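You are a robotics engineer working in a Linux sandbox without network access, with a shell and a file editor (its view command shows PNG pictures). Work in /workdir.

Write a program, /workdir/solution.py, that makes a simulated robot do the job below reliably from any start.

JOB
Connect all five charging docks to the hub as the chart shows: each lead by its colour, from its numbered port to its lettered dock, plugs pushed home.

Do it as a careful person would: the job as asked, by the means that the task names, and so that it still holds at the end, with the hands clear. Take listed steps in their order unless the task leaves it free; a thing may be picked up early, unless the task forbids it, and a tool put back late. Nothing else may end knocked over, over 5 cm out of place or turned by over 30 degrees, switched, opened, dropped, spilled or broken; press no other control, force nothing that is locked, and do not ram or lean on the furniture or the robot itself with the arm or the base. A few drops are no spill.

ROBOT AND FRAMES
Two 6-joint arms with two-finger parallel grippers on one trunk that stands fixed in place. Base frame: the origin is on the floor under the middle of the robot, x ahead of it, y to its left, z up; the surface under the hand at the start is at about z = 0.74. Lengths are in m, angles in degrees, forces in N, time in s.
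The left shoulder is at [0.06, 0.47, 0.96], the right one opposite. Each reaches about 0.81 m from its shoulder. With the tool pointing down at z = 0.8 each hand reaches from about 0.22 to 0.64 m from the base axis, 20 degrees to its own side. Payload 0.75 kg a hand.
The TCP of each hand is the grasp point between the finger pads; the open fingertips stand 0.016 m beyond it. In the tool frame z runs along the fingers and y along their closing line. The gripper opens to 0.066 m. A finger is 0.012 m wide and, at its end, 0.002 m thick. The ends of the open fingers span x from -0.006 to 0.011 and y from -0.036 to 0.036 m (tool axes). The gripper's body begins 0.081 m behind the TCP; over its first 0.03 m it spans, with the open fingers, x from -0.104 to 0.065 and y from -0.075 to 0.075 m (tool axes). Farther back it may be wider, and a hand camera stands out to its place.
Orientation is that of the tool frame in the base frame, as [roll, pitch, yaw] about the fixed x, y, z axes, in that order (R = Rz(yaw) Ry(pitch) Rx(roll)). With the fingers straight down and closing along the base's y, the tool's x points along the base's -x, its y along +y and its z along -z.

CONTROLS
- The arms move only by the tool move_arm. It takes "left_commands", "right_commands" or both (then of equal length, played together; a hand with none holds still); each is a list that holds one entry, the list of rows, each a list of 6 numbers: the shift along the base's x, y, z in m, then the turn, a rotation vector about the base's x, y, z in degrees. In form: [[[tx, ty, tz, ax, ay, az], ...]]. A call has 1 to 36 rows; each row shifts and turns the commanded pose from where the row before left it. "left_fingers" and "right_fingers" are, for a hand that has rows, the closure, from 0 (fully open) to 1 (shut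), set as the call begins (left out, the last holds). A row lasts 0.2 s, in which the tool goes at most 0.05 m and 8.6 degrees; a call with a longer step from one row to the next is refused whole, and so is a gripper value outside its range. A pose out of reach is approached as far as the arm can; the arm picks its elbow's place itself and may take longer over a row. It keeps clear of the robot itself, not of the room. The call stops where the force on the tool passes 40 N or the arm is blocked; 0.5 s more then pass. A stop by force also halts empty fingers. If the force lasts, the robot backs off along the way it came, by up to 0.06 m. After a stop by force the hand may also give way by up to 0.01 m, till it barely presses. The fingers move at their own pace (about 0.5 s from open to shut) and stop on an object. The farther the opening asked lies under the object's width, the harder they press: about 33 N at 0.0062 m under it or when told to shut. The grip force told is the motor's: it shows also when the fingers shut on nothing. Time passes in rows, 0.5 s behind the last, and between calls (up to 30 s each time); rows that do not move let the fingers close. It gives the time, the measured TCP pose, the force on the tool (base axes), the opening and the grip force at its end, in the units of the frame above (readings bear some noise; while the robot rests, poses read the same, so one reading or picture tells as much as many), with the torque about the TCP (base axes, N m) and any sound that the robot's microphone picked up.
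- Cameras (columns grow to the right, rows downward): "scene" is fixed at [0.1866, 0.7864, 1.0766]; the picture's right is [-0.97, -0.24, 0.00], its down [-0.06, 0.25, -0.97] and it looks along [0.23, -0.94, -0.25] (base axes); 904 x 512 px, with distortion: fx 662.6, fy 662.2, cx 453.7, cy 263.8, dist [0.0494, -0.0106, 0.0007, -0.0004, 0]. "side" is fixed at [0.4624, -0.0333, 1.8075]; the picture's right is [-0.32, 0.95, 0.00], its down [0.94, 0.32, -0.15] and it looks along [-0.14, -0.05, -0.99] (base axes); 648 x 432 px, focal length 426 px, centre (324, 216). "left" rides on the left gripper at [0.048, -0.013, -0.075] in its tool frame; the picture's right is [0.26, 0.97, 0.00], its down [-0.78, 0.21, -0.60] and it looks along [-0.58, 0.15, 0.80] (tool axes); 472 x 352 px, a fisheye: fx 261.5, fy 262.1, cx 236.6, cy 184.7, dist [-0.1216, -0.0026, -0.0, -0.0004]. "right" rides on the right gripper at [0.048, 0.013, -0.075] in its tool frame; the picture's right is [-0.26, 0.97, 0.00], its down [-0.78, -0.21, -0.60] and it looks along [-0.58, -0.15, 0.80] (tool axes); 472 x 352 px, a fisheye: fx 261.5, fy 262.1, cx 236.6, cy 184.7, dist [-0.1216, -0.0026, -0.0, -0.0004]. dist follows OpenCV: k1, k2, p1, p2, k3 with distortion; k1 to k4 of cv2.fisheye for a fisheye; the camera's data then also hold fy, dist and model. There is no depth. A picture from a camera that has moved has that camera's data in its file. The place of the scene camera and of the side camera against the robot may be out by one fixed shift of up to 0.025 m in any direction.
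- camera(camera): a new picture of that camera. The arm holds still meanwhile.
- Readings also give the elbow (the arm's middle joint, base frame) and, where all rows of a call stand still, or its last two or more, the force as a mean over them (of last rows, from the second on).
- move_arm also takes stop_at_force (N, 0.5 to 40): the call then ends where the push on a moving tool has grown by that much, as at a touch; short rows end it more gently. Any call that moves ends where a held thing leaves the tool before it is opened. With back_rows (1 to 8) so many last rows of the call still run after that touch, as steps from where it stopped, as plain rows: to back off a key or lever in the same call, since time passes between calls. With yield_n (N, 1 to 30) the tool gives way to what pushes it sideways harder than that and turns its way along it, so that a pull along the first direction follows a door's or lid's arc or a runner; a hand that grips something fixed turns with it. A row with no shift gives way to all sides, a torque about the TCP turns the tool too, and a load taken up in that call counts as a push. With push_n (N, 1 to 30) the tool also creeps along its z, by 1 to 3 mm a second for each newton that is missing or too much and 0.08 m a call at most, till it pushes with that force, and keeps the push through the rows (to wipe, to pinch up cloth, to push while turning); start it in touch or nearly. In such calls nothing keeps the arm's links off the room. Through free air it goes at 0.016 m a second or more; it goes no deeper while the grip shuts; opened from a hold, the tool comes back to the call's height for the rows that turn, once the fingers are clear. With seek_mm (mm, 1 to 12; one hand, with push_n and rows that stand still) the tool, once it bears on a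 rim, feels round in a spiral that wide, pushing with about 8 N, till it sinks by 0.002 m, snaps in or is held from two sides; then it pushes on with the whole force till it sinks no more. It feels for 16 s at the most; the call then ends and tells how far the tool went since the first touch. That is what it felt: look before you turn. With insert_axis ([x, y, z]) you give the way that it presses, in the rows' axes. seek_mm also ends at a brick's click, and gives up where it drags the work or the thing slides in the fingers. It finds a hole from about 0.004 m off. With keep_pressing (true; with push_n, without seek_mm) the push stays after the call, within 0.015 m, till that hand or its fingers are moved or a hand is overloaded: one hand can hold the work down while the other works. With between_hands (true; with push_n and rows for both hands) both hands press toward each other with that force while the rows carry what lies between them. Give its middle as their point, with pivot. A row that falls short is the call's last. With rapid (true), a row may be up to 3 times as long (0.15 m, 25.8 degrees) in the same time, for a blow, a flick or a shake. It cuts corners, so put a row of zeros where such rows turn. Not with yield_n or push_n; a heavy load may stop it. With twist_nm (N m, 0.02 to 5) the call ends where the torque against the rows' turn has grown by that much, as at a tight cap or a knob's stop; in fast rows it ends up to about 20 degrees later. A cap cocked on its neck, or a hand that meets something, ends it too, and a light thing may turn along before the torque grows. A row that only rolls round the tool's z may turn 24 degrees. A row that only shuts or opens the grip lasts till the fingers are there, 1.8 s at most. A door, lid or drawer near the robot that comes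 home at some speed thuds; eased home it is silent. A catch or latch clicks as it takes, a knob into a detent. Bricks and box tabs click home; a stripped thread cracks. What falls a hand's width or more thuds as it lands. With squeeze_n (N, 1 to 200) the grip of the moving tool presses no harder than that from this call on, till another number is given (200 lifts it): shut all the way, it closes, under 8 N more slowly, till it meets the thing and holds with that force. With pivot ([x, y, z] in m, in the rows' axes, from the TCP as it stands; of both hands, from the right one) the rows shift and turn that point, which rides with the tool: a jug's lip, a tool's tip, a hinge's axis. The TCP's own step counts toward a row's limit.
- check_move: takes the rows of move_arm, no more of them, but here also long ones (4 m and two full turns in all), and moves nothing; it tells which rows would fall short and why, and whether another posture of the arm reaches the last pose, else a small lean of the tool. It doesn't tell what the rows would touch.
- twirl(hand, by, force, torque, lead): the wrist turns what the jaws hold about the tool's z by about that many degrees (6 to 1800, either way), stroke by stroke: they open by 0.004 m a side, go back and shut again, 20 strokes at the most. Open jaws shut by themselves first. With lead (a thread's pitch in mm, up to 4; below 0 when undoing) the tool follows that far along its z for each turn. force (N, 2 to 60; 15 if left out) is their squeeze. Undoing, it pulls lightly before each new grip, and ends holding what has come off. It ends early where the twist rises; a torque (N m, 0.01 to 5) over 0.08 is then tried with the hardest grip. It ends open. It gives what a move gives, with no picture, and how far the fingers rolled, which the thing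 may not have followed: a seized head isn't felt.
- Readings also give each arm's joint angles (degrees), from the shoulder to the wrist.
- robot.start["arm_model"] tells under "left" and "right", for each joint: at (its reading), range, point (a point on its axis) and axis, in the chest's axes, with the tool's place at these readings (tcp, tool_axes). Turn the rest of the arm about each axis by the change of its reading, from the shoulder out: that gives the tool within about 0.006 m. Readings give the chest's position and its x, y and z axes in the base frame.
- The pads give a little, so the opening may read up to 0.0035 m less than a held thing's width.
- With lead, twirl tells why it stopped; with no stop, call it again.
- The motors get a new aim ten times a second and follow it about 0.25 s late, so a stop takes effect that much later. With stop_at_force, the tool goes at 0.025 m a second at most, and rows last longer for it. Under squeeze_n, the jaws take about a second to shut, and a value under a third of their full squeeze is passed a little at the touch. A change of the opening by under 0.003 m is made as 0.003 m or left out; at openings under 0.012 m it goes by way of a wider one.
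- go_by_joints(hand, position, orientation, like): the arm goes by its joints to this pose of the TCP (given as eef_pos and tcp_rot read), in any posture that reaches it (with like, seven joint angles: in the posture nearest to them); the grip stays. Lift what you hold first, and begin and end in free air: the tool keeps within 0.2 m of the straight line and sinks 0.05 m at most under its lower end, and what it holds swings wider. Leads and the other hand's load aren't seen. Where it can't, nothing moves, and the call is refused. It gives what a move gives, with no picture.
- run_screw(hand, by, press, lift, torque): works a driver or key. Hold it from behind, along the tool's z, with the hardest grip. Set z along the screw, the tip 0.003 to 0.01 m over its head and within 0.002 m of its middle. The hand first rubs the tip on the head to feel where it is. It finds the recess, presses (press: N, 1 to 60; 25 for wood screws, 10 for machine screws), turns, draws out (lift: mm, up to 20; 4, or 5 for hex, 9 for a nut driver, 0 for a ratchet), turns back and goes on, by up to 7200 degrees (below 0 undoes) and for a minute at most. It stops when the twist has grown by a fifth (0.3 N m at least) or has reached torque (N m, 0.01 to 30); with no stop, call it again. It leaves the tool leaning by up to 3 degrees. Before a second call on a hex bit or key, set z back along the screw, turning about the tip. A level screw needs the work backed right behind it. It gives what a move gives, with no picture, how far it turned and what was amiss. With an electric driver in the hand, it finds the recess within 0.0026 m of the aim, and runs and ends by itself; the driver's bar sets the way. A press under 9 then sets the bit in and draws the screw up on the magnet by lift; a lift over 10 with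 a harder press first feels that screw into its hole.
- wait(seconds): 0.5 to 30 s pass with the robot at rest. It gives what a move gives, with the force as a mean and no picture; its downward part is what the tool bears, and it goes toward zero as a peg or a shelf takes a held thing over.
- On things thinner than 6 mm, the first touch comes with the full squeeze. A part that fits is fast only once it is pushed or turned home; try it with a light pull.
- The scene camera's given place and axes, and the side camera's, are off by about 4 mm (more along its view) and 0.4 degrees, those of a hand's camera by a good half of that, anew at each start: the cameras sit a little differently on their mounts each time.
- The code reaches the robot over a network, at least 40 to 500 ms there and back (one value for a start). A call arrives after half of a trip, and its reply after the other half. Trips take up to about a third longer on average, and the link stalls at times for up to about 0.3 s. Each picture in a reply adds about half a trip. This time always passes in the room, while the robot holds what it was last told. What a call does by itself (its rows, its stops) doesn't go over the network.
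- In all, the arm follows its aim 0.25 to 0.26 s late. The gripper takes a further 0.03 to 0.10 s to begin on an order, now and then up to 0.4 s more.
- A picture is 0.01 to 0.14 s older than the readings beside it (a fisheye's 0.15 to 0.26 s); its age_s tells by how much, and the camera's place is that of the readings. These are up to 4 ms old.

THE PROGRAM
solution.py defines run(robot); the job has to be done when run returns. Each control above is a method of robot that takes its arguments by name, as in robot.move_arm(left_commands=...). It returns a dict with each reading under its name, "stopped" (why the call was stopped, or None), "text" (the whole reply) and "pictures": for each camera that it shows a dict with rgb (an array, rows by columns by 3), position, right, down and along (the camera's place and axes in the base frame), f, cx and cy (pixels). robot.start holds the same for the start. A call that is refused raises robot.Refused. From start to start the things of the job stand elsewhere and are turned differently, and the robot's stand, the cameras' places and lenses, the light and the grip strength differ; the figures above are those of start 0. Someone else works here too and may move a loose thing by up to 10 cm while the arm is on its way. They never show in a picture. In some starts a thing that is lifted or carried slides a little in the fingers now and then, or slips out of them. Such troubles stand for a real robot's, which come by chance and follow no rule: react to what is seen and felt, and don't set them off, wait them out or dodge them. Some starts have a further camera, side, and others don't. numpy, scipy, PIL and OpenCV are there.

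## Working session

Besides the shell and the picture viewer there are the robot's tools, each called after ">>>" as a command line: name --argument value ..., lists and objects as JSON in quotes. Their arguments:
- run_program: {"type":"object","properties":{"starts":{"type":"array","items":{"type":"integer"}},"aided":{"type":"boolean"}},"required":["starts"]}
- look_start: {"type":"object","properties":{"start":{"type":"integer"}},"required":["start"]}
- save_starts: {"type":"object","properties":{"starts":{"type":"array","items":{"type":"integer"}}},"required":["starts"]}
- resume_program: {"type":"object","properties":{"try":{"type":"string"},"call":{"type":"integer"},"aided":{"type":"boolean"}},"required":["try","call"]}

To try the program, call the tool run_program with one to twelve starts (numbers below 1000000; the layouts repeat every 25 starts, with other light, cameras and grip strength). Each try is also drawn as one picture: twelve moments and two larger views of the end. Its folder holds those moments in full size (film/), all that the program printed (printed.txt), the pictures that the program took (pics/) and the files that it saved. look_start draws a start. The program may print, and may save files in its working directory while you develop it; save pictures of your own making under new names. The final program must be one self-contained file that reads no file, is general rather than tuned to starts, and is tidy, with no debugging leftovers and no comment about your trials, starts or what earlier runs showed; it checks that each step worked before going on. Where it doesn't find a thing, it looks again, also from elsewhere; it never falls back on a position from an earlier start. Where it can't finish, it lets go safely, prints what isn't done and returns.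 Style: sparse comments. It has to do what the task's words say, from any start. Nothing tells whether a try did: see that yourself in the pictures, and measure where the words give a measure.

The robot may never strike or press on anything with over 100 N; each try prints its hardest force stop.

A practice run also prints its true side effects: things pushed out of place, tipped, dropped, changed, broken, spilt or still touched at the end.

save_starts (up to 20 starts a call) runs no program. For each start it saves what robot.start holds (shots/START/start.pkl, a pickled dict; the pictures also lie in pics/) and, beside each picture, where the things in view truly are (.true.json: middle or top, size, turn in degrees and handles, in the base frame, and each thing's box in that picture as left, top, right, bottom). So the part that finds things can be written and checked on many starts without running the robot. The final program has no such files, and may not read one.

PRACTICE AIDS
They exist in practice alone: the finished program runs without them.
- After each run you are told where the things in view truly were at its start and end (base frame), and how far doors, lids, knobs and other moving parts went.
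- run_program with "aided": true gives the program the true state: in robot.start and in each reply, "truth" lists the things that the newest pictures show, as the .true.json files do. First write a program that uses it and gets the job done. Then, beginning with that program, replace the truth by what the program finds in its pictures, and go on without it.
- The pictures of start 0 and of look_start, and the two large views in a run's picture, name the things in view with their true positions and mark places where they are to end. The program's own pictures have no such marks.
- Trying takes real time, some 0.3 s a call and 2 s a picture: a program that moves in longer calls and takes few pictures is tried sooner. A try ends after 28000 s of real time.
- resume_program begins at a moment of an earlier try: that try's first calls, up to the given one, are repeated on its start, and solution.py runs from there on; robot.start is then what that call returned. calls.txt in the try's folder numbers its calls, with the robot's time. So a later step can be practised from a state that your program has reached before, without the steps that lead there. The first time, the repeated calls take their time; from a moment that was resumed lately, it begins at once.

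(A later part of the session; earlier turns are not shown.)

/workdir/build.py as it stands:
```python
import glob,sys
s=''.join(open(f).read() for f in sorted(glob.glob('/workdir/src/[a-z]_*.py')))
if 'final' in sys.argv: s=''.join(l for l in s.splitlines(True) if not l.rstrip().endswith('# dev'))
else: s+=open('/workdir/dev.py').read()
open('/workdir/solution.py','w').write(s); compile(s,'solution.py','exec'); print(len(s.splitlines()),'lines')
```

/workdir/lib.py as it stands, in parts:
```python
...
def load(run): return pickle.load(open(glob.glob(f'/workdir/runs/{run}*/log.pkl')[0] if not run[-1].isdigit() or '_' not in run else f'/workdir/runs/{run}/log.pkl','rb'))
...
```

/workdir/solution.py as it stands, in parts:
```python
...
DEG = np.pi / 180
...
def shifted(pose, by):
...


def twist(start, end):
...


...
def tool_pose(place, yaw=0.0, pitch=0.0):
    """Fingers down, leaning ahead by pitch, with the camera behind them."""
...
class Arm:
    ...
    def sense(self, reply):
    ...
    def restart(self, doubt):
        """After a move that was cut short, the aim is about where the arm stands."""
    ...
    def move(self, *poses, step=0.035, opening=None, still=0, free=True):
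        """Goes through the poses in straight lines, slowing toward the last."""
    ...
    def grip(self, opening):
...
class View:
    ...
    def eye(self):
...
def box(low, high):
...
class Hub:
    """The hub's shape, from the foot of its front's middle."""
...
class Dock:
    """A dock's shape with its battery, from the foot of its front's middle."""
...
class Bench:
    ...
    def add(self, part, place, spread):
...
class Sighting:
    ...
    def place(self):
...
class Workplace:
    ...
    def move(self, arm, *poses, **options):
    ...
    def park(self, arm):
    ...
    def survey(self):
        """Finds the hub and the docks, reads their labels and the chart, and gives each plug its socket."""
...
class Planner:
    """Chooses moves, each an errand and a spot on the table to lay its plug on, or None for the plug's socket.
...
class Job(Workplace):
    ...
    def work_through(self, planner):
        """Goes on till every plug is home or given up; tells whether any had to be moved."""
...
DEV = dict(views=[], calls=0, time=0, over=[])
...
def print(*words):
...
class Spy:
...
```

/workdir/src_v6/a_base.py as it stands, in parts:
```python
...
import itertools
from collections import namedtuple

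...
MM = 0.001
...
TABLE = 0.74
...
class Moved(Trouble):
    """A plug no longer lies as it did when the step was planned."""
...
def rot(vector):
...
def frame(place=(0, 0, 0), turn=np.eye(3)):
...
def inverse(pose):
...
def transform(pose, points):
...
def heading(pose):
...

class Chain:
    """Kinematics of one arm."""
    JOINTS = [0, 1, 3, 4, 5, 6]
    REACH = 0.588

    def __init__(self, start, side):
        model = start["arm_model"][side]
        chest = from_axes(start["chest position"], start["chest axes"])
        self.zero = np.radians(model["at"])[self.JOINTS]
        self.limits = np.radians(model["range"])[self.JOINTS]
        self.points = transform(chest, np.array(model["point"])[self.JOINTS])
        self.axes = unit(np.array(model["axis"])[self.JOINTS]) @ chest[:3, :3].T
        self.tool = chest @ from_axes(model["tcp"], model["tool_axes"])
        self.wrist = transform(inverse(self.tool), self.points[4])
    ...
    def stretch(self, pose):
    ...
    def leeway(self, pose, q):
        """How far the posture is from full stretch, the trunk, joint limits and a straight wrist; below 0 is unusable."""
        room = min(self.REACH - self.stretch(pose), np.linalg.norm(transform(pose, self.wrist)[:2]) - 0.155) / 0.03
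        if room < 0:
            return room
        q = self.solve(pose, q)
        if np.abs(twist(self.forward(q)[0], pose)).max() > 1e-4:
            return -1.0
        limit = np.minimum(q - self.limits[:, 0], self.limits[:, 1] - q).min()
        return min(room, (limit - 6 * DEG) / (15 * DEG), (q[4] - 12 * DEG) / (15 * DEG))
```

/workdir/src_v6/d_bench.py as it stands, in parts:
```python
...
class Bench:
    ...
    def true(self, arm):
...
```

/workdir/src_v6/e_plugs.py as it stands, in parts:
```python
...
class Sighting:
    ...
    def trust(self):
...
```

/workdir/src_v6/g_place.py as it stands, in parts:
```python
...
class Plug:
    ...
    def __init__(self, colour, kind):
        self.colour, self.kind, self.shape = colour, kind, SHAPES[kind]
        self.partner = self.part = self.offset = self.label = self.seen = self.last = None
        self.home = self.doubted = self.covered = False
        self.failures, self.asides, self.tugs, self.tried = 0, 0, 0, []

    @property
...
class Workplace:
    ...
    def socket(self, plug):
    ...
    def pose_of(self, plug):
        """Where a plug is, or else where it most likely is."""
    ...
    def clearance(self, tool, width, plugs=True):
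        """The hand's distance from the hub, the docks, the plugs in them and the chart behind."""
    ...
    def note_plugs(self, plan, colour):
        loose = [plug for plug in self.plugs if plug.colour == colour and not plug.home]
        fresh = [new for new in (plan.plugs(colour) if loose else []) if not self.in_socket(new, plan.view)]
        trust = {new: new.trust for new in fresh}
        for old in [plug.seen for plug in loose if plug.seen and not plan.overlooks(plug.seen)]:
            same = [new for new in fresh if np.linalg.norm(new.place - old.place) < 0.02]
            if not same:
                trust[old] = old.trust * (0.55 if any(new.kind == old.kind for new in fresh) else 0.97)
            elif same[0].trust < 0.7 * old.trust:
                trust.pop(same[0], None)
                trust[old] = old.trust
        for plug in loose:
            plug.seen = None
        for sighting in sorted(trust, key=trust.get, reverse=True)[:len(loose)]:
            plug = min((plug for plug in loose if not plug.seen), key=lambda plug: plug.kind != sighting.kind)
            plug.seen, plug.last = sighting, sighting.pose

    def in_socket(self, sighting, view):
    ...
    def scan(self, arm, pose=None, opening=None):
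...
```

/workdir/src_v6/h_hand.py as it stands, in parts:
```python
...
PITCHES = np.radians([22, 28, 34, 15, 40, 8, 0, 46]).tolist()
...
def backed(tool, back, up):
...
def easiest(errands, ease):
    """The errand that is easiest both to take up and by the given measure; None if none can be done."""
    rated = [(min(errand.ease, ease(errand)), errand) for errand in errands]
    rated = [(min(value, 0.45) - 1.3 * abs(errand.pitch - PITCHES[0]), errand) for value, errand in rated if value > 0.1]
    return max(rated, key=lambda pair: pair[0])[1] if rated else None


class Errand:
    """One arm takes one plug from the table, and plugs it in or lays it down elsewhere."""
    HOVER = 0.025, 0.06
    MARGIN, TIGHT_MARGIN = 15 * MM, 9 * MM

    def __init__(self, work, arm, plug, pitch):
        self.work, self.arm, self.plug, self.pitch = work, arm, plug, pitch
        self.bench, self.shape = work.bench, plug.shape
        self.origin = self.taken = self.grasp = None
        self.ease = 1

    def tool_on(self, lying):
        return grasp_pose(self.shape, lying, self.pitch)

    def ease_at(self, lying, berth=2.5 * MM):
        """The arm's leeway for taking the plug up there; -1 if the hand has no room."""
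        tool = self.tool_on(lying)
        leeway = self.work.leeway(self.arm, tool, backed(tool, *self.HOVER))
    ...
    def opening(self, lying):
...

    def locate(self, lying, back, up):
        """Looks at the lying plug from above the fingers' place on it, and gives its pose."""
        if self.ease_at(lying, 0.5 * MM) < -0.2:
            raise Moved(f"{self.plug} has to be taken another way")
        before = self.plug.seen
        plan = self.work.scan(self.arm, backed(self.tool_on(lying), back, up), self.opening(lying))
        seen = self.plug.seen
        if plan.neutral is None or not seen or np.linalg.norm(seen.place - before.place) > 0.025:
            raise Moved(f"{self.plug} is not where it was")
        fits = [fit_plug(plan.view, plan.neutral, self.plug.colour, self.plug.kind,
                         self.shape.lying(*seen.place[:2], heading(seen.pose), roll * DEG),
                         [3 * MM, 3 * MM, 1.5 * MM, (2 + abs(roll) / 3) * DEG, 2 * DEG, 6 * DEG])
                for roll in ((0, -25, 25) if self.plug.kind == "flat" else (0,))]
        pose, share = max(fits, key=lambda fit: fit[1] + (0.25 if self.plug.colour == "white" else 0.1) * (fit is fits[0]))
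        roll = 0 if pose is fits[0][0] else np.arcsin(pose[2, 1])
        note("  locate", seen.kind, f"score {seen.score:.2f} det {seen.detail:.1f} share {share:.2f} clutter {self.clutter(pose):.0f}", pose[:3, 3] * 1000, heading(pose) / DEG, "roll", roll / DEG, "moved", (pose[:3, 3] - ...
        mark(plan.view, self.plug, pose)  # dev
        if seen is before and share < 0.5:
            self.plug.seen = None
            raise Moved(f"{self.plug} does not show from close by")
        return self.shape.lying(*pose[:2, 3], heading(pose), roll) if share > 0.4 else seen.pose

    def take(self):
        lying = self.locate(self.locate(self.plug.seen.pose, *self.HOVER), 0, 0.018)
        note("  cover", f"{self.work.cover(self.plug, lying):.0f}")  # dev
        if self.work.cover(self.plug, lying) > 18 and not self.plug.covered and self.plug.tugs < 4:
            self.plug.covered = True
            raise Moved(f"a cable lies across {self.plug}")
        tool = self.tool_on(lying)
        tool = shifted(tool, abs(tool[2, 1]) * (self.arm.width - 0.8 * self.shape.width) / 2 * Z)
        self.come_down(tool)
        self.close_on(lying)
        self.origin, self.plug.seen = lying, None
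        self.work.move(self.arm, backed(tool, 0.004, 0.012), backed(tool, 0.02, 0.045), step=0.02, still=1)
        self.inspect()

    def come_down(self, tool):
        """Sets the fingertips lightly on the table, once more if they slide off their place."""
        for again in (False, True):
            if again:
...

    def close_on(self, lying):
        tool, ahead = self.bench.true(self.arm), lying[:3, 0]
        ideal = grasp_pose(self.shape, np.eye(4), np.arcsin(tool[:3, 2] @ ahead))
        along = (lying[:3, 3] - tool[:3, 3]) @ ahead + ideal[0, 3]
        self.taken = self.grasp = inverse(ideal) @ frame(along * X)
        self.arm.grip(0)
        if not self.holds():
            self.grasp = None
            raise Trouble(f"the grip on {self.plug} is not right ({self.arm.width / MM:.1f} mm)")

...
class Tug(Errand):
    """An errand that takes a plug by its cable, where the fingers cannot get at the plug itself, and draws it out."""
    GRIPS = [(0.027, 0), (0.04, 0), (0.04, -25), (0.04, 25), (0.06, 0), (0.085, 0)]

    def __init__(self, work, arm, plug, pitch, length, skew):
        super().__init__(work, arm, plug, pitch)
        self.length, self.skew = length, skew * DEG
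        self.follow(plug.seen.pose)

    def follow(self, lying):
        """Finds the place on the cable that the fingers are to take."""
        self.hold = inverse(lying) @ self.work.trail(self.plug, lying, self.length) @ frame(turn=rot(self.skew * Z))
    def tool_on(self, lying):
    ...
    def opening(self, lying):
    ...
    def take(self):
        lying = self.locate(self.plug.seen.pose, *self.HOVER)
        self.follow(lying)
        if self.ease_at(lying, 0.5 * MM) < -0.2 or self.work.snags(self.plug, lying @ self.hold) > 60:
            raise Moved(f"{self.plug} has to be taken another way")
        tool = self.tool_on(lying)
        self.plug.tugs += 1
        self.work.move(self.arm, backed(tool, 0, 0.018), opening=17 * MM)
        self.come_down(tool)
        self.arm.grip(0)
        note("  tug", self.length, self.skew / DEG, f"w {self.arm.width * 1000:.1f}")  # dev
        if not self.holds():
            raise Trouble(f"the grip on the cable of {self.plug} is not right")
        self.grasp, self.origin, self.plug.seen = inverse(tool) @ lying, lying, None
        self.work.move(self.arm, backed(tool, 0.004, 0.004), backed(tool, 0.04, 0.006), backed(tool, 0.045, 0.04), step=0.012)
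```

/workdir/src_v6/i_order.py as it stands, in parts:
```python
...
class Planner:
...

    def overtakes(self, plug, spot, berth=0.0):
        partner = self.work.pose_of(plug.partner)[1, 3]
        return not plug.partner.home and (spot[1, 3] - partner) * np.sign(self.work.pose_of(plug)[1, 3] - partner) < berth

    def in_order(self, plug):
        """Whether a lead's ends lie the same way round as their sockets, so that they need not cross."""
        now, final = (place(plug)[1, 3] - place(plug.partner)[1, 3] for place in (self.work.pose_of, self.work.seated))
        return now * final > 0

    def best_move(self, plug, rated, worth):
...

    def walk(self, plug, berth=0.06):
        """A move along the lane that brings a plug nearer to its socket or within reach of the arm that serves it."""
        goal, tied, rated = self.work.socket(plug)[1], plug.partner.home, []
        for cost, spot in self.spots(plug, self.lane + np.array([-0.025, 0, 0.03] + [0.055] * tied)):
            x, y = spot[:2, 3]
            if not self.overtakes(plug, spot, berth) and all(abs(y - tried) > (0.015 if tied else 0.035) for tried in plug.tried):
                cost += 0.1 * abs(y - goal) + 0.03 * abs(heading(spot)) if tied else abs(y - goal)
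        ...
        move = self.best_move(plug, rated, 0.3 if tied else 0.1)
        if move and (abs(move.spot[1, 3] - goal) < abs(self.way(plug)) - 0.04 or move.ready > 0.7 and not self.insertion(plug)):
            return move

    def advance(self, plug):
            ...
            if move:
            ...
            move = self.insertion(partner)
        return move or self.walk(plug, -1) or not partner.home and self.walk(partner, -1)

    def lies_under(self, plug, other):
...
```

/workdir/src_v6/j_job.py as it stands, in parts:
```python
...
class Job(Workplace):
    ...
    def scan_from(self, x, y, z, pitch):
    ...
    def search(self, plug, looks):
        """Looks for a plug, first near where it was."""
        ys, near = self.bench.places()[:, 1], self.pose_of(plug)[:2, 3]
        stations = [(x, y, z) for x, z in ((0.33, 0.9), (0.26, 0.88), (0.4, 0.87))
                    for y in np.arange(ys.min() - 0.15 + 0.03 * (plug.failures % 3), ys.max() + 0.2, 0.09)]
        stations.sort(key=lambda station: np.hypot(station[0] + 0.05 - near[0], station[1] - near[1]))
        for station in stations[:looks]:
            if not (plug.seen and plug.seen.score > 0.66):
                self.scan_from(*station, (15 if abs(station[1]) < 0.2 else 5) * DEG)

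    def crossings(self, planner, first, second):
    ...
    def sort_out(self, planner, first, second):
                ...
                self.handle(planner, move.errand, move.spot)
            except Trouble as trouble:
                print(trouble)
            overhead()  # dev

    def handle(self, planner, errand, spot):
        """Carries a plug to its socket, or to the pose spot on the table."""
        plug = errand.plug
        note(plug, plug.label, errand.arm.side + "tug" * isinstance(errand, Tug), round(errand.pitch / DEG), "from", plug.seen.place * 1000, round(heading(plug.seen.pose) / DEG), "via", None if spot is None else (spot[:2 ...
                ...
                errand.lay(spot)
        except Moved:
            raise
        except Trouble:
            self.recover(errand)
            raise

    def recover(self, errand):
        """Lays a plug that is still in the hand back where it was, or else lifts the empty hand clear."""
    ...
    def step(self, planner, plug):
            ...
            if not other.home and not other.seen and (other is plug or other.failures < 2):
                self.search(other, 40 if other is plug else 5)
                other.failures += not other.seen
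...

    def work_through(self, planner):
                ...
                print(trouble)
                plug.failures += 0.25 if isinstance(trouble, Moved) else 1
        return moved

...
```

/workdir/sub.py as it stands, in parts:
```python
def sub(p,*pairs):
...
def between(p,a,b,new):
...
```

View /workdir/v/b.png

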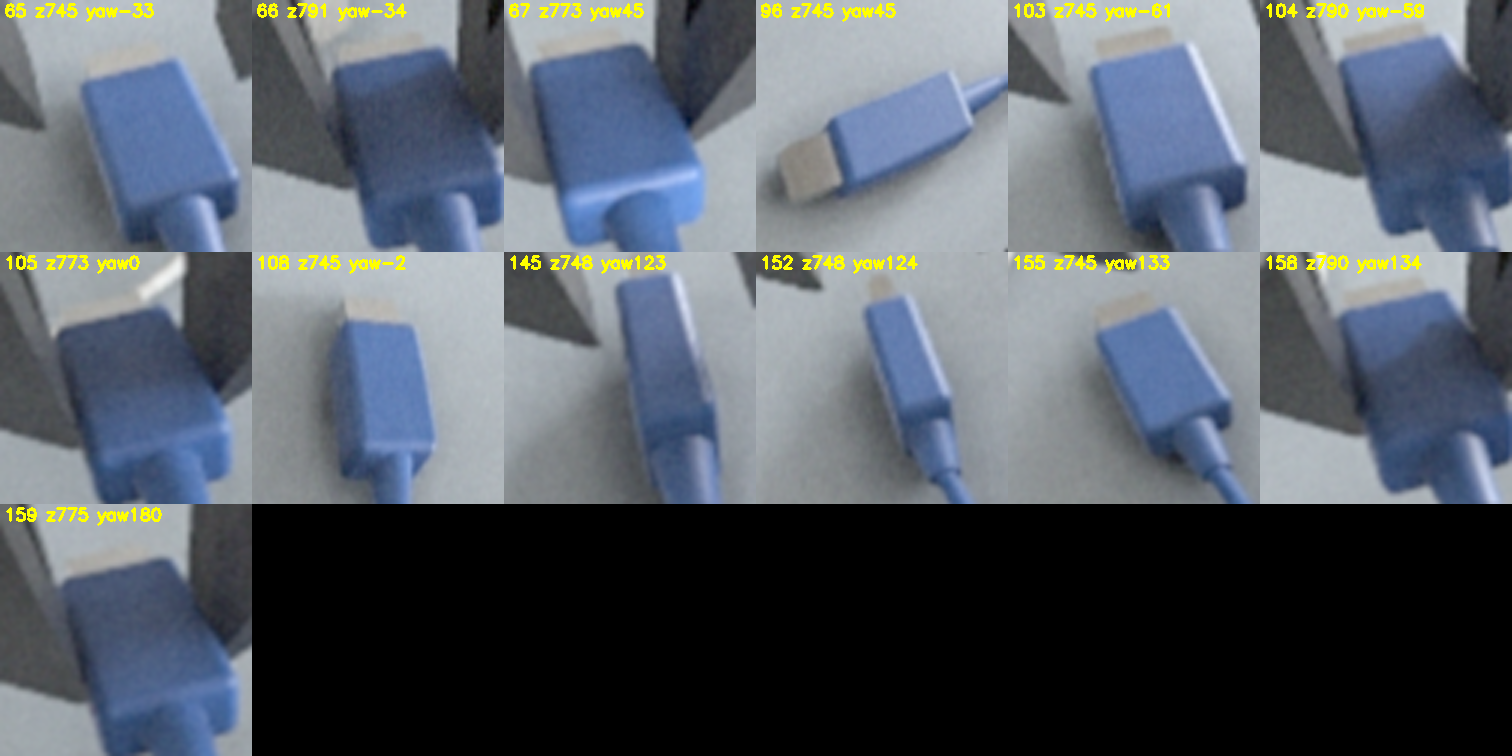

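```bash
cd /workdir; tail -3 runs/023_start106/calls.txt | cut -c1-200; cat > resume.py <<'E'


def resumed(robot):
    D = pickle.load(open(f"/workdir/runs/{FROM}/log.pkl", "rb"))
    spy = Spy(robot); spy.start = D["start"]
    job = Job(spy)
    reply = robot.wait(seconds=0.5)
    for arm in job.arms:
        arm.sense(reply); arm.restart(4)
        if arm.pose[2, 3] < 0.85:
            arm.grip(0.035); arm.move(shifted(arm.pose, (-0.01, 0, 0.06)), free=False)
    job.survey()
    for plug in job.plugs:
        if plug.colour[0] + plug.kind[0] in HOME.split():
            plug.home, plug.seen = True, None
    for plug in job.plugs:
        if not plug.home and plug.partner.home and plug.seen and plug.seen.place[0] > 0.47:
            plug.seen = None
    return job


def run(robot):
    try:
        job = resumed(robot)
        test(job, robot)
    except Exception:
        print(traceback.format_exc())
    pickle.dump(dict(views=DEV["views"], start={}, over=DEV["over"]), open("log.pkl", "wb"))
    print("calls", DEV["calls"], "time", DEV["time"])


LIMIT = 1e9
E
cat > t1.py <<'E'
FROM, HOME = "023_start106", "yf yr wf wr rf rr br gf"
def test(job, robot):
    planner = Planner(job)
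    job.work_through(planner)
    res = []
    for arm in job.arms: job.park(arm)
    arm = job.arms[1]
    for y in (0, -0.08, -0.16, -0.24, -0.32, -0.4, -0.48):
        for pitch, yaw, z in ((0, 0, 0.76), (22, 0, 0.76), (22, 0, 0.81), (46, 0, 0.76), (46, 0, 0.81), (22, 60, 0.78), (22, -60, 0.78)):
            lo, hi = 0.14, 0.42
            for _ in range(5):
                x = (lo + hi) / 2
                pose = tool_pose((x, y, z), yaw * DEG, pitch * DEG)
                d = twist(arm.pose, pose)
                text = robot.check_move(right_commands=[[np.r_[d[:3], d[3:] / DEG].tolist()]])["text"]
                bad = "short" in text and "no row" not in text.lower()
                res.append((x, y, z, yaw, pitch, text))
                lo, hi = (x, hi) if "body" in text else (lo, x)
    pickle.dump(res, open("probe.pkl", "wb"))
E
python3 build.py; cat resume.py t1.py >> solution.py
```

```text
643 1220.6 s camera
644 1225.6 s move_arm
645 1226.9 s move_arm
2191 lines
```

>>> resume_program --try "023_start106" --call 645 --aided true

```text
start 106: the program ran to its end; ended at 1395 s after 80 calls; force stops 0; side effects: none; picture: runs/024_start106/film.png
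truly, at the start (base frame, m): red lead middle [0.283, 0.036, 0.742]; red flat plug middle [0.366, 0.129, 0.745], turned -63.0 degrees; red round plug middle [0.407, 0.049, 0.746], turned -63.0 degrees; blue lead middle [0.33, -0.301, 0.742]; blue flat plug middle [0.453, -0.327, 0.745], turned -123.0 degrees; blue round plug middle [0.404, -0.403, 0.746], turned -123.0 degrees; yellow lead middle [0.32, -0.104, 0.742]; yellow flat plug middle [0.401, -0.009, 0.745], turned -61.0 degrees; yellow round plug middle [0.444, -0.087, 0.746], turned -61.0 degrees; green lead middle [0.322, 0.364, 0.742]; green flat plug middle [0.442, 0.327, 0.745], turned -128.0 degrees; green round plug middle [0.386, 0.256, 0.746], turned -128.0 degrees; white lead middle [0.273, -0.175, 0.743]; white flat plug middle [0.339, -0.069, 0.745], turned -53.0 degrees; white round plug middle [0.394, -0.14, 0.746], turned -53.0 degrees; docked battery middle [0.572, 0.16, 0.805], turned -90.0 degrees
truly, at the end (base frame, m): red lead middle [0.43, 0.139, 0.757]; red flat plug middle [0.51, 0.031, 0.773], turned -91.0 degrees; red round plug middle [0.511, 0.25, 0.773], turned -90.0 degrees; blue lead middle [0.348, 0.122, 0.751]; blue flat plug middle [0.327, -0.042, 0.745], turned 13.0 degrees; blue round plug middle [0.511, 0.16, 0.774], turned 90.0 degrees; yellow lead middle [0.41, -0.056, 0.753]; yellow flat plug middle [0.51, 0.067, 0.773], turned -90.0 degrees; yellow round plug middle [0.511, -0.175, 0.774], turned -90.0 degrees; green lead middle [0.342, 0.025, 0.751]; green flat plug middle [0.51, -0.005, 0.774], turned -90.0 degrees; green round plug middle [0.28, -0.1, 0.746], turned -165.0 degrees; white lead middle [0.418, -0.216, 0.755]; white flat plug middle [0.51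, -0.077, 0.774], turned -90.0 degrees; white round plug middle [0.511, -0.355, 0.773], turned -90.0 degrees; docked battery middle [0.572, -0.355, 0.805], turned -90.0 degrees
1395 Traceback (most recent call last):
  File "solution.py", line 2215, in run
    job = resumed(robot)
  File "solution.py", line 2203, in resumed
    job.survey()
    ~~~~~~~~~~^^
  File "solution.py", line 1273, in survey
    raise Trouble("the hub, the docks and the chart could not all be made out")
<run_path>.Trouble: the hub, the docks and the chart could not all be made out

1395 calls 79 time 1394.6
```

```bash
cd /workdir; sed -n '/^class Bench/,/def track/p' src/d_bench.py | head -110
```

```text
class Bench:
    """A Kalman filter over where the hub and docks stand and how each hand's true pose differs from its reading.

    For each arm it holds joint offsets, flex under gravity, a shift of the base and a part that changes with posture.
    """
    OFFSETS, FLEX, BASE, LOCAL = slice(0, 6), slice(6, 9), slice(9, 12), slice(12, 18)
    SPREAD = np.r_[np.radians([1.5, 1.5, 2, 3, 3, 3.5, 0.7, 0.7, 0.7]), np.full(3, 3 * MM),
                   np.radians([0.2, 0.25, 0.3, 0.5, 0.5, 0.5])]
    SIZE = len(SPREAD)

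    def __init__(self, arms):
        self.first = {arm: k * self.SIZE for k, arm in enumerate(arms)}
        self.state, self.cov = np.zeros(2 * self.SIZE), np.diag(np.tile(self.SPREAD, 2) ** 2)
        self.last_q = {arm: arm.q for arm in arms}
        self.parts, self.edges = [], np.zeros(0, EDGE)

    def places(self, state=None):
        flat = (self.state if state is None else state)[2 * self.SIZE:].reshape(-1, 2)
        return np.c_[flat, np.full(len(flat), TABLE)]

    def front(self):
        return self.places()[:, 0].min()

    def bodies(self):
        return [body + place for part, place in zip(self.parts, self.places()) for body in part.BODIES]

    def tool(self, arm, q, state=None):
        """The tool's true pose at the read joint angles, and its Jacobian by the arm's part of the state."""
        own = (self.state if state is None else state)[self.first[arm]:][:self.SIZE]
        flex = np.zeros((6, 3))
        flex[[1, 2, 4], [0, 1, 2]] = arm.chain.forward(q)[1][2, [1, 2, 4]] / [0.4, 0.4, 0.15]
        pose, jacobian = arm.chain.forward(q + own[self.OFFSETS] + flex @ own[self.FLEX] + own[self.LOCAL])
        return shifted(pose, own[self.BASE]), np.c_[jacobian, jacobian @ flex, np.eye(6, 3), jacobian]

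    def true(self, arm):
        return self.tool(arm, arm.q)[0]

    def reading_for(self, arm, pose):
        """What the arm reads when its tool truly has this pose."""
        q = arm.chain.solve(pose, arm.rest)
        for _ in range(3):
            reading = twisted(arm.chain.forward(q)[0], twist(self.tool(arm, q)[0], pose))
            q = arm.chain.solve(reading, q)
        return reading

    def camera(self, view, state):
        """Sets the view's pose; gives the Jacobian of that pose by the state."""
        tool, by_own = self.tool(view.arm, view.q, state)
        view.pose = tool @ view.arm.mount
        jacobian = np.zeros((6, len(state)))
        by_own[:3] += np.cross(by_own[3:].T, view.eye - tool[:3, 3]).T
        jacobian[:, self.first[view.arm]:][:, :self.SIZE] = by_own
        return jacobian

    def advance(self, view):
        """Lets the posture-bound part of the error fade with the way that the arm has come."""
        kept = np.exp(-np.linalg.norm(view.q - self.last_q[view.arm]) / 1.2 - 0.015)
        self.last_q[view.arm] = view.q
        local = np.arange(self.SIZE)[self.LOCAL] + self.first[view.arm]
        self.state[local] *= kept
        self.cov[local] *= kept
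        self.cov[:, local] *= kept
        self.cov[local, local] += (1 - kept ** 2) * self.SPREAD[self.LOCAL] ** 2
        self.camera(view, self.state)

    def visible(self, view, edges, places):
        """The edges in sight, as they lie in the room."""
        edges = edges.copy()
        edges["point"] += places[edges["part"]]
        sight = unit(view.eye - edges["point"])
        sideways = unit(edges["bright"] - sight * (sight * edges["bright"]).sum(1, keepdims=True)) * [1, 1, 0]
        edges["point"] += edges["radius"][:, None] * unit(sideways)
        facing = (edges["faces"] @ sight[..., None])[..., 0]
        on_face = (edges["faces"][:, 0] == edges["faces"][:, 1]).all(1)
        seen = np.where(on_face, facing[:, 0] > 0.3, (facing.prod(1) < 0) & (facing.max(1) > 0.15))
        seen = (seen | (edges["radius"] > 0)) & view.shows(edges["point"])
        for part, place in zip(self.parts, places):
            hits = (np.array([part.LOW + MM, part.HIGH - MM])[:, None] + place - edges["point"]) / (sight + 1e-12)
            seen &= hits.min(0).max(1) > np.minimum(hits.max(0).min(1), np.where(hits.max(0).min(1) > 0, 9, -9))
        return edges[seen]

    def guesses(self, view, count, tries):
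        """States drawn from the filter's belief whose edges fall best on the picture's gradients."""
        by_state = self.camera(view, self.state)
        edges = self.visible(view, self.edges[~self.edges["line"]], self.places())
        if len(edges) < 6:
            return []
        edges = edges[::len(edges) // 150 + 1]
        normal = view.normals(edges["point"], edges["tangent"], edges["bright"])[1]
        root, dice = np.linalg.cholesky(self.cov), np.random.default_rng(0)
        draws = 1.3 * dice.standard_normal((tries, len(self.state)))
        for sigma, keep in ((4, 40), (2.5, 40), (1.5, 0)):
            changes = draws @ root.T
            twists, shifts = changes @ by_state.T, changes[:, 2 * self.SIZE:].reshape(len(draws), -1, 2)
            points = edges["point"] - view.eye - twists[:, None, :3]
            points[..., :2] += shifts[:, edges["part"]]
            uv = view.pixels(points @ (Rotation.from_rotvec(twists[:, 3:]).as_matrix() @ view.pose[:3, :3]))
            order = np.argsort(-(sample(view.slopes(sigma), uv) * normal).sum((1, 2)))
            if keep:
                jitter = min(0.6, sigma / np.sqrt(uv.var(0).mean()))
                draws = np.repeat(draws[order[:keep]], 25, 0)
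                draws += jitter * dice.standard_normal(draws.shape) * (np.arange(len(draws)) % 25 > 0)[:, None]
        chosen = []
        for index in order:
            if len(chosen) < count and all(np.abs(uv[index] - uv[other]).mean() > 2.5 for other in chosen):
                chosen.append(index)
        return list(self.state + changes[chosen])

    def align(self, view, state, reaches):
        """Fits the state to the edges near it; gives its score, the state, its information and the edges' weights."""
```

```bash
cd /workdir; head -22 src/a_base.py; cat > e1.py <<'E'
from sub import *
sub('src/g_place.py','''        for plug in loose:
            plug.seen = None
        for sighting in sorted(trust, key=trust.get, reverse=True)[:len(loose)]:
            plug = min((plug for plug in loose if not plug.seen), key=lambda plug: plug.kind != sighting.kind)
            plug.seen, plug.last = sighting, sighting.pose
''','''        sightings = sorted(trust, key=trust.get, reverse=True)[:len(loose)]

        def mismatch(plugs):
            """Ends are told apart by their looks, and where they look alike by where they were laid."""
            unlike = [plug.kind != sighting.kind for plug, sighting in zip(plugs, sightings)]
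            return sum(unlike), sum(np.linalg.norm(plug.last[:3, 3] - sighting.place)
                                    for plug, sighting in zip(plugs, sightings) if plug.handled), unlike

        for plug in loose:
            plug.seen = None
        for plug, sighting in zip(min(itertools.permutations(loose, len(sightings)), key=mismatch), sightings):
            plug.seen, plug.last = sighting, sighting.pose
''','''        self.home = self.doubted = self.covered = False
        self.failures, self.asides, self.tugs, self.tried = 0, 0, 0, []
''','''        self.home = self.doubted = self.covered = self.handled = False
        self.failures, self.asides, self.tugs, self.tried, self.mishaps = 0, 0, 0, [], Counter()
''')
sub('src/a_base.py','import namedtuple','import Counter, namedtuple')
sub('src/h_hand.py','''    rated = [(min(value, 0.45) - 1.3 * abs(errand.pitch - PITCHES[0]), errand) for value, errand in rated if value > 0.1]
''','''    rated = [(min(value, 0.45) - errand.drawback, errand) for value, errand in rated if value > 0.1]
''','''        self.ease = 1

''','''        self.ease = 1

    @property
    def drawback(self):
        """Counts against an unusual pitch, and against a way that has failed before."""
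        return 1.3 * abs(self.pitch - PITCHES[0]) + 0.3 * self.plug.mishaps[self.arm, self.pitch]

''','''    def locate(self, lying, back, up):
        """Looks at the lying plug from above the fingers' place on it, and gives its pose."""
        if self.ease_at(lying, 0.5 * MM) < -0.2:
            raise Moved(f"{self.plug} has to be taken another way")
        before = self.plug.seen
        plan = self.work.scan(self.arm, backed(self.tool_on(lying), back, up), self.opening(lying))
        seen = self.plug.seen
        if plan.neutral is None or not seen or np.linalg.norm(seen.place - before.place) > 0.025:
            raise Moved(f"{self.plug} is not where it was")
''','''    def hover(self, lying, back, up):
        """Looks at the lying plug from above the fingers' place on it."""
        if self.ease_at(lying, 0.5 * MM) < -0.2:
            raise Moved(f"{self.plug} has to be taken another way")
        place = self.plug.seen.place
        plan = self.work.scan(self.arm, backed(self.tool_on(lying), back, up), self.opening(lying))
        if plan.neutral is None or not self.plug.seen or np.linalg.norm(self.plug.seen.place - place) > 0.025:
            raise Moved(f"{self.plug} is not where it was")
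        return plan

    def locate(self, lying, back, up):
        """The plug's exact pose, as it shows from close above."""
        before, plan, seen = self.plug.seen, self.hover(lying, back, up), self.plug.seen
''','''        self.close_on(lying)
        self.origin, self.plug.seen = lying, None
''','''        try:
            self.close_on(lying)
        except Trouble:
            if abs(self.arm.width - self.ON_EDGE) < 0.6 * MM:
                self.topple(lying)
            raise
        self.origin, self.plug.seen, self.plug.handled = lying, None, True
''','''    MARGIN, TIGHT_MARGIN = 15 * MM, 9 * MM
''','''    MARGIN, TIGHT_MARGIN, ON_EDGE = 15 * MM, 9 * MM, 8.8 * MM
''','''    def close_on(self, lying):
''','''    def topple(self, lying):
        """Rolls a flat plug that stands on edge onto its face, by turns to the one side and the other."""
        tool, middle = self.bench.true(self.arm), self.shape.lying(*lying[:2, 3], heading(lying))
        for roll in np.array([1, -1]) * (-1) ** int(self.plug.failures) * 45 * DEG:
            rolled = middle @ frame(turn=rot(roll * X)) @ inverse(middle) @ tool
            rolled = shifted(rolled, max(0.01, TABLE + 0.008 - transform(rolled, self.work.BODY)[:, 2].min()) * Z)
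            away = rolled @ frame(-0.035 * Z)
            if self.work.leeway(self.arm, rolled, away) > 0 and self.work.clearance(rolled, 0.024) > 4 * MM:
                self.work.move(self.arm, shifted(tool, (rolled - tool)[2, 3] * Z + 0.008 * Z), rolled, step=0.015, free=False)
                self.arm.grip(0.024)
                return self.work.move(self.arm, away, shifted(tool, 0.04 * Z), step=0.02, free=False)

    def close_on(self, lying):
''','''    GRIPS = [(0.027, 0), (0.04, 0), (0.04, -25), (0.04, 25), (0.06, 0), (0.085, 0)]
''','''    GRIPS = [(0.027, 0), (0.04, 0), (0.04, -25), (0.04, 25), (0.06, 0), (0.04, 180), (0.085, 0), (0.06, 180), (0.085, 180),
             (0.11, 0), (0.11, 180), (0.14, 0), (0.14, 180)]
''','''        lying = self.locate(self.plug.seen.pose, *self.HOVER)
        self.follow(lying)
''','''        self.hover(self.plug.seen.pose, *self.HOVER)
        lying = self.plug.seen.pose
        self.follow(lying)
''','''        self.work.move(self.arm, backed(tool, 0.004, 0.004), backed(tool, 0.04, 0.006), backed(tool, 0.045, 0.04), step=0.012)
''','''        for pull in np.array([0.04, 0.02, 0]) * np.sign(np.cos(self.skew)):
            way = [backed(tool, share * pull, up) for share, up in ((0.1, 0.004), (1, 0.006), (1.1, 0.04))]
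            if not pull or self.work.leeway(self.arm, *way) > 0 and self.work.clearance(way[1], 0) > 3 * MM:
                return self.work.move(self.arm, *way, step=0.012)
''')
sub('src/j_job.py','''        stations = [(x, y, z) for x, z in ((0.33, 0.9), (0.26, 0.88), (0.4, 0.87))
                    for y in np.arange(ys.min() - 0.15 + 0.03 * (plug.failures % 3), ys.max() + 0.2, 0.09)]
        stations.sort(key=lambda station: np.hypot(station[0] + 0.05 - near[0], station[1] - near[1]))
        for station in stations[:looks]:
            if not (plug.seen and plug.seen.score > 0.66):
                self.scan_from(*station, (15 if abs(station[1]) < 0.2 else 5) * DEG)
''','''        stations = [(np.hypot(x + ahead - near[0], y - near[1]), x, y, z, (pitch + 10 * (abs(y) < 0.2)) * DEG)
                    for x, z, pitch, ahead in ((0.33, 0.9, 5, 0.05), (0.26, 0.88, 5, 0.05), (0.4, 0.87, 5, 0.05), (0.23, 0.87, -30, -0.03))
                    for y in np.arange(ys.min() - 0.15 + 0.03 * (plug.failures % 3), ys.max() + 0.2, 0.09)]
        for _, *station in sorted(stations)[:looks]:
            if not (plug.seen and plug.seen.score > 0.66):
                self.scan_from(*station)
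''','''        except Moved:
            raise
        except Trouble:
            self.recover(errand)
            raise

    def recover''','''        except Trouble as trouble:
            plug.mishaps[errand.arm, errand.pitch] += trouble.WEIGHT
            if not isinstance(trouble, Moved):
                self.recover(errand)
            raise

    def recover''','plug.failures += 0.25 if isinstance(trouble, Moved) else 1','plug.failures += trouble.WEIGHT','self.search(other, 40 if other is plug else 5)','self.search(other, 50 if other is plug else 5)')
sub('src/i_order.py','''        partner = self.work.pose_of(plug.partner)[1, 3]
        return not plug.partner.home and (spot[1, 3] - partner) * np.sign(self.work.pose_of(plug)[1, 3] - partner) < berth
''','''        return not plug.partner.home and (spot - self.work.pose_of(plug.partner))[1, 3] * self.hand(plug) < berth
''','''    def overtakes(self''','''    def hand(self, plug):
        """On which side of its lead's other end a plug lies; in doubt, as it first did."""
        return np.sign((self.work.pose_of(plug) - self.work.pose_of(plug.partner))[1, 3] + 0.04 * self.side[plug])

    def overtakes(self''','''        now, final = (place(plug)[1, 3] - place(plug.partner)[1, 3] for place in (self.work.pose_of, self.work.seated))
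        return now * final > 0
''','''        return self.hand(plug) * (self.work.socket(plug) - self.work.socket(plug.partner))[1] > 0
''','''    def walk(self, plug, berth=0.06):''','''    def walk(self, plug, berth=0.06, gain=0.04):''','abs(self.way(plug)) - 0.04 or move.ready','abs(self.way(plug)) - gain or move.ready',
'''        return move or self.walk(plug, -1) or not partner.home and self.walk(partner, -1)
''','''        return move or self.walk(plug, -1) or not partner.home and self.walk(partner, -1) or self.walk(plug, -1, -1)
''')
E
python3 e1.py; grep -n -A6 'class Trouble' src/a_base.py; cat sub.py
```

```text
"""Connects the five charging docks to the hub as the chart shows, guided by the two hand cameras."""
import itertools
from collections import namedtuple

import cv2
import numpy as np
from scipy.ndimage import gaussian_filter1d
from scipy.optimize import linear_sum_assignment
from scipy.spatial.transform import Rotation

MM = 0.001
DEG = np.pi / 180
TABLE = 0.74
X, Y, Z = np.eye(3)


class Trouble(Exception):
    """A step did not work out."""


class Moved(Trouble):
    """A plug no longer lies as it did when the step was planned."""
17:class Trouble(Exception):
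18-    """A step did not work out."""
19-
20-
21-class Moved(Trouble):
22-    """A plug no longer lies as it did when the step was planned."""
23-
def sub(p,*pairs):
    p='/workdir/'+p; s=open(p).read()
    for a,b in zip(pairs[::2],pairs[1::2]):
        assert s.count(a)==1,(p,a,s.count(a)); s=s.replace(a,b)
    open(p,'w').write(s)
def between(p,a,b,new):
    p='/workdir/'+p; s=open(p).read(); i=s.index(a); j=s.index(b,i) if b else len(s); open(p,'w').write(s[:i]+new+s[j:])
```

```bash
cd /workdir; cat > e1.py <<'E'
from sub import *
sub('src/a_base.py','''    """A step did not work out."""
''','''    """A step did not work out."""
    WEIGHT = 1
''','''when the step was planned."""
''','''when the step was planned."""
    WEIGHT = 0.25
''')
sub('src/h_hand.py','''        self.grasp, self.origin, self.plug.seen = inverse(tool) @ lying, lying, None
''','''        self.grasp, self.origin, self.plug.seen, self.plug.handled = inverse(tool) @ lying, lying, None, True
''')
between('resume.py','    job.survey()','    return job','''    V = D["views"]; d = V[min(VIEW, len(V) - 1)]
    for part, place in zip([Hub] + [Dock] * 5, d["places"]):
        job.bench.add(part, place[:2], (1e-3, 1e-3))
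    job.bench.state, job.bench.cov = d["state"].copy(), np.float64(d["cov"]) + 1e-9 * np.eye(len(d["state"]))
    for arm in job.arms:
        own = [v for v in V[:VIEW + 1] if v["side"] == arm.side][-1]
        arm.mount, job.neutral[arm] = own["mount"], own["neutral"]
    docks = 1 + np.argsort(-d["places"][1:, 1])
    chart = dict(yellow=(0, 2), red=(1, 0), green=(2, 3), blue=(3, 1), white=(4, 4))
    for p in job.plugs:
        key = p.colour, p.kind
        p.part, p.offset = (0, Hub.SOCKETS[chart[p.colour][0]]) if p.kind == "flat" else (docks[chart[p.colour][1]], Dock.SOCKETS[0])
        p.home, p.handled = key in d["home"], True
        last = [v["seen"][key] for v in V[:VIEW + 1] if key in v["seen"]]
        p.last = last[-1]
        if key in d["seen"]:
            p.seen = Sighting(*key, d["seen"][key], 0.75, 3)
    for arm in job.arms:
        job.park(arm)
    for y in (0.3, 0.1, -0.1, -0.3):
        job.scan_from(0.31, y, 0.91, 15 * DEG)
''')
sub('t1.py','FROM, HOME = "023_start106", "yf yr wf wr rf rr br gf"','FROM, VIEW = "023_start106", 999')
E
python3 e1.py; python3 build.py; cat resume.py t1.py >> solution.py
```

```text
2233 lines
```

>>> resume_program --try "023_start106" --call 645 --aided true

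```text
start 106: the program ran to its end; ended at 1441 s after 310 calls; force stops 0; side effects: none; picture: runs/025_start106/film.png
truly, at the start (base frame, m): red lead middle [0.283, 0.036, 0.742]; red flat plug middle [0.366, 0.129, 0.745], turned -63.0 degrees; red round plug middle [0.407, 0.049, 0.746], turned -63.0 degrees; blue lead middle [0.33, -0.301, 0.742]; blue flat plug middle [0.453, -0.327, 0.745], turned -123.0 degrees; blue round plug middle [0.404, -0.403, 0.746], turned -123.0 degrees; yellow lead middle [0.32, -0.104, 0.742]; yellow flat plug middle [0.401, -0.009, 0.745], turned -61.0 degrees; yellow round plug middle [0.444, -0.087, 0.746], turned -61.0 degrees; green lead middle [0.322, 0.364, 0.742]; green flat plug middle [0.442, 0.327, 0.745], turned -128.0 degrees; green round plug middle [0.386, 0.256, 0.746], turned -128.0 degrees; white lead middle [0.273, -0.175, 0.743]; white flat plug middle [0.339, -0.069, 0.745], turned -53.0 degrees; white round plug middle [0.394, -0.14, 0.746], turned -53.0 degrees; docked battery middle [0.572, 0.16, 0.805], turned -90.0 degrees
truly, at the end (base frame, m): red lead middle [0.43, 0.139, 0.757]; red flat plug middle [0.51, 0.031, 0.773], turned -91.0 degrees; red round plug middle [0.511, 0.25, 0.773], turned -90.0 degrees; blue lead middle [0.403, 0.061, 0.757]; blue flat plug middle [0.51, -0.041, 0.773], turned 90.0 degrees; blue round plug middle [0.511, 0.16, 0.774], turned 90.0 degrees; yellow lead middle [0.41, -0.056, 0.753]; yellow flat plug middle [0.51, 0.067, 0.773], turned -90.0 degrees; yellow round plug middle [0.511, -0.175, 0.774], turned -90.0 degrees; green lead middle [0.413, -0.134, 0.758]; green flat plug middle [0.51, -0.005, 0.774], turned -90.0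 degrees; green round plug middle [0.511, -0.265, 0.774], turned -90.0 degrees; white lead middle [0.418, -0.216, 0.755]; white flat plug middle [0.51, -0.077, 0.774], turned -90.0 degrees; white round plug middle [0.511, -0.355, 0.773], turned -90.0 degrees; docked battery middle [0.572, -0.355, 0.805], turned -90.0 degrees
1338 calls 64 time 1337.6
```

```bash
cd /workdir; grep -c SNAP runs/025_start106/notes.txt; cat > y6.py <<'E'
exec(open('/workdir/lib.py').read())
R=pickle.load(open('runs/025_start106/probe.pkl','rb')); ch=Chain(pickle.load(open('shots/6/start.pkl','rb')),'right')
print(R[0][-1][:300]); print(R[1][-1][:300])
for k in range(0,len(R),5):
    g=R[k:k+5]; bad=[r[0] for r in g if 'body' in r[-1]]; x,y,z,yaw,pitch,_=g[0]; x=max(bad+[0.14])+0.004
    other=[r[0] for r in g if 'body' not in r[-1] and 'short by' in r[-1]]
    w=transform(tool_pose((x,y,z),yaw*DEG,pitch*DEG),ch.wrist)
    print(f"y{y} p{pitch} yaw{yaw} z{z} x>{x:.3f}",w*1000,f"r{np.hypot(*w[:2])*1000:.0f}",'other' if other else '',end=' | ' if k%10==0 else '\n')
E
python3 y6.py
```

```text
2
every row is in reach
every row is in reach
y0 p0 yaw0 z0.76 x>0.205 [205.3   0.1 959.8] r205  | y0 p22 yaw0 z0.76 x>0.267 [191.7   0.1 945.3] r192 
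y0 p22 yaw0 z0.81 x>0.197 [121.7   0.1 995.3] r122  | y0 p46 yaw0 z0.76 x>0.301 [157.8   0.1 898.9] r158 
y0 p46 yaw0 z0.81 x>0.275 [131.5   0.1 948.9] r132  | y0 p22 yaw60 z0.78 x>0.249 [211.5 -64.7 965.3] r221 
y0 p22 yaw-60 z0.78 x>0.249 [211.7  64.8 965.3] r221  | y-0.08 p0 yaw0 z0.76 x>0.205 [205.3 -79.9 959.8] r220 
y-0.08 p22 yaw0 z0.76 x>0.267 [191.7 -79.9 945.3] r208  | y-0.08 p22 yaw0 z0.81 x>0.197 [121.7 -79.9 995.3] r146 
y-0.08 p46 yaw0 z0.76 x>0.301 [157.8 -79.9 898.9] r177  | y-0.08 p46 yaw0 z0.81 x>0.275 [131.5 -79.9 948.9] r154 
y-0.08 p22 yaw60 z0.78 x>0.249 [ 211.5 -144.7  965.3] r256  | y-0.08 p22 yaw-60 z0.78 x>0.249 [211.7 -15.2 965.3] r212 
y-0.16 p0 yaw0 z0.76 x>0.197 [ 196.6 -159.9  959.8] r253  | y-0.16 p22 yaw0 z0.76 x>0.267 [ 191.7 -159.9  945.3] r250 
y-0.16 p22 yaw0 z0.81 x>0.197 [ 121.7 -159.9  995.3] r201  | y-0.16 p46 yaw0 z0.76 x>0.301 [ 157.8 -159.9  898.9] r225 
y-0.16 p46 yaw0 z0.81 x>0.275 [ 131.5 -159.9  948.9] r207  | y-0.16 p22 yaw60 z0.78 x>0.249 [ 211.5 -224.7  965.3] r309 
y-0.16 p22 yaw-60 z0.78 x>0.249 [211.7 -95.2 965.3] r232  | y-0.24 p0 yaw0 z0.76 x>0.232 [ 231.6 -239.9  959.8] r333 
y-0.24 p22 yaw0 z0.76 x>0.267 [ 191.7 -239.9  945.3] r307  | y-0.24 p22 yaw0 z0.81 x>0.197 [ 121.7 -239.9  995.3] r269 
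y-0.24 p46 yaw0 z0.76 x>0.301 [ 157.8 -239.9  898.9] r287  | y-0.24 p46 yaw0 z0.81 x>0.275 [ 131.5 -239.9  948.9] r274 
y-0.24 p22 yaw60 z0.78 x>0.249 [ 211.5 -304.7  965.3] r371  | y-0.24 p22 yaw-60 z0.78 x>0.249 [ 211.7 -175.2  965.3] r275 
y-0.32 p0 yaw0 z0.76 x>0.205 [ 205.3 -319.9  959.8] r380  | y-0.32 p22 yaw0 z0.76 x>0.267 [ 191.7 -319.9  945.3] r373 
y-0.32 p22 yaw0 z0.81 x>0.197 [ 121.7 -319.9  995.3] r342  | y-0.32 p46 yaw0 z0.76 x>0.275 [ 131.5 -319.9  898.9] r346 other
y-0.32 p46 yaw0 z0.81 x>0.275 [ 131.5 -319.9  948.9] r346  | y-0.32 p22 yaw60 z0.78 x>0.249 [ 211.5 -384.7  965.3] r439 
y-0.32 p22 yaw-60 z0.78 x>0.249 [ 211.7 -255.2  965.3] r332  | y-0.4 p0 yaw0 z0.76 x>0.205 [ 205.3 -399.9  959.8] r450 
y-0.4 p22 yaw0 z0.76 x>0.267 [ 191.7 -399.9  945.3] r444  | y-0.4 p22 yaw0 z0.81 x>0.223 [ 148.  -399.9  995.3] r426 
y-0.4 p46 yaw0 z0.76 x>0.267 [ 122.8 -399.9  898.9] r418 other | y-0.4 p46 yaw0 z0.81 x>0.267 [ 122.8 -399.9  948.9] r418 other
y-0.4 p22 yaw60 z0.78 x>0.249 [ 211.5 -464.7  965.3] r511  | y-0.4 p22 yaw-60 z0.78 x>0.249 [ 211.7 -335.2  965.3] r396 
y-0.48 p0 yaw0 z0.76 x>0.232 [ 231.6 -479.9  959.8] r533  | y-0.48 p22 yaw0 z0.76 x>0.267 [ 191.7 -479.9  945.3] r517 
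y-0.48 p22 yaw0 z0.81 x>0.249 [ 174.2 -479.9  995.3] r511  | y-0.48 p46 yaw0 z0.76 x>0.214 [  70.3 -479.9  898.9] r485 other
y-0.48 p46 yaw0 z0.81 x>0.232 [  87.8 -479.9  948.9] r488 other | y-0.48 p22 yaw60 z0.78 x>0.258 [ 220.3 -544.7  965.3] r588 
y-0.48 p22 yaw-60 z0.78 x>0.249 [ 211.7 -415.2  965.3] r466  | 
```

```bash
cd /workdir; cat > e1.py <<'E'
from sub import *
sub('src/a_base.py','''    REACH = 0.588
''','''    REACH = 0.588
    HEEL, RAIL = box((65, -25, -111), (65, 25, -81)) * MM, (0.178, 0.835)
''','''        """How far the posture is from full stretch, the trunk, joint limits and a straight wrist; below 0 is unusable."""
        room = min(self.REACH - self.stretch(pose), np.linalg.norm(transform(pose, self.wrist)[:2]) - 0.155) / 0.03
''','''        """How far the posture is from full stretch, the robot's body, joint limits and a straight wrist; below 0 is unusable."""
        rail = (transform(pose, self.HEEL)[:, ::2] - self.RAIL).max(1).min()
        room = min(self.REACH - self.stretch(pose), np.linalg.norm(transform(pose, self.wrist)[:2]) - 0.155, rail) / 0.03
''')
E
python3 e1.py; grep -n 'def box' src/*.py; grep -A4 'over 14\]' runs/023_start106/notes.txt | cut -c1-140; grep -B3 'over 14\]' runs/023_start106/notes.txt | cut -c1-140;  grep -B3 -A2 'over 14\]' runs/023_start118/notes.txt | cut -c1-140
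cat > t1.py <<'E'
FROM, VIEW = "023_start106", 111
def test(job, robot):
    planner = Planner(job)
    for p in job.plugs: planner.side[p] = 1 if p.kind == "flat" else -1
    planner.leads.sort(key=lambda lead: "ywrbg".index(lead[0].colour[0]))
    job.work_through(planner)
E
python3 build.py; cat resume.py t1.py >> solution.py
```

```text
src/d_bench.py:5:def box(low, high):
src/d_bench.py:9:def box_edges(low, high, polarity):
      [over 14]
the blue lead's flat plug 4 right 22 from [ 313. -240.  745.] -3 via None
      [view 112 call 415 t 744 right fit 0.54]
## the blue lead's flat plug is not where it was
the blue lead's flat plug 4 right 22 from [ 322. -216.  745.] -64 via None
  inspect share 0.85 [-0.2  0.  -0.2  0.   0.5 -0.2] w 10.6
      [view 110 call 408 t 732 right fit 0.42]
      [view 111 call 412 t 738 right fit 0.52]
      [over 14]
  tug 0.0 0.0 w 5.0
      [view 94 call 327 t 462 left fit 0.67]
      [view 95 call 331 t 467 left fit 0.52]
      [over 14]
## the red lead's round plug cannot be taken up
      [view 96 call 334 t 472 left fit 0.62]
2235 lines
```

```bash
cd /workdir; cat > e1.py <<'E'
from sub import *
s=open('/workdir/src/d_bench.py').read(); i=s.index('def box(low'); j=s.index('def box_edges'); f=s[i:j]; print(f)
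sub('src/d_bench.py',f,''); sub('src/a_base.py','class Chain:',f+'class Chain:')
E
python3 e1.py; grep -n -B8 'def box' src/a_base.py | head -14; python3 build.py; cat resume.py t1.py >> solution.py; python3 -c "exec(open('lib.py').read())"
```

```text
def box(low, high):
    return np.array([(x, y, z) for x in (low[0], high[0]) for y in (low[1], high[1]) for z in (low[2], high[2])])



81-def unit(vectors):
82-    return vectors / (np.linalg.norm(vectors, axis=-1, keepdims=True) + 1e-12)
83-
84-
85-def ramp(value, low, high):
86-    return np.clip((value - low) / (high - low), 0, 1)
87-
88-
89:def box(low, high):
2235 lines
```

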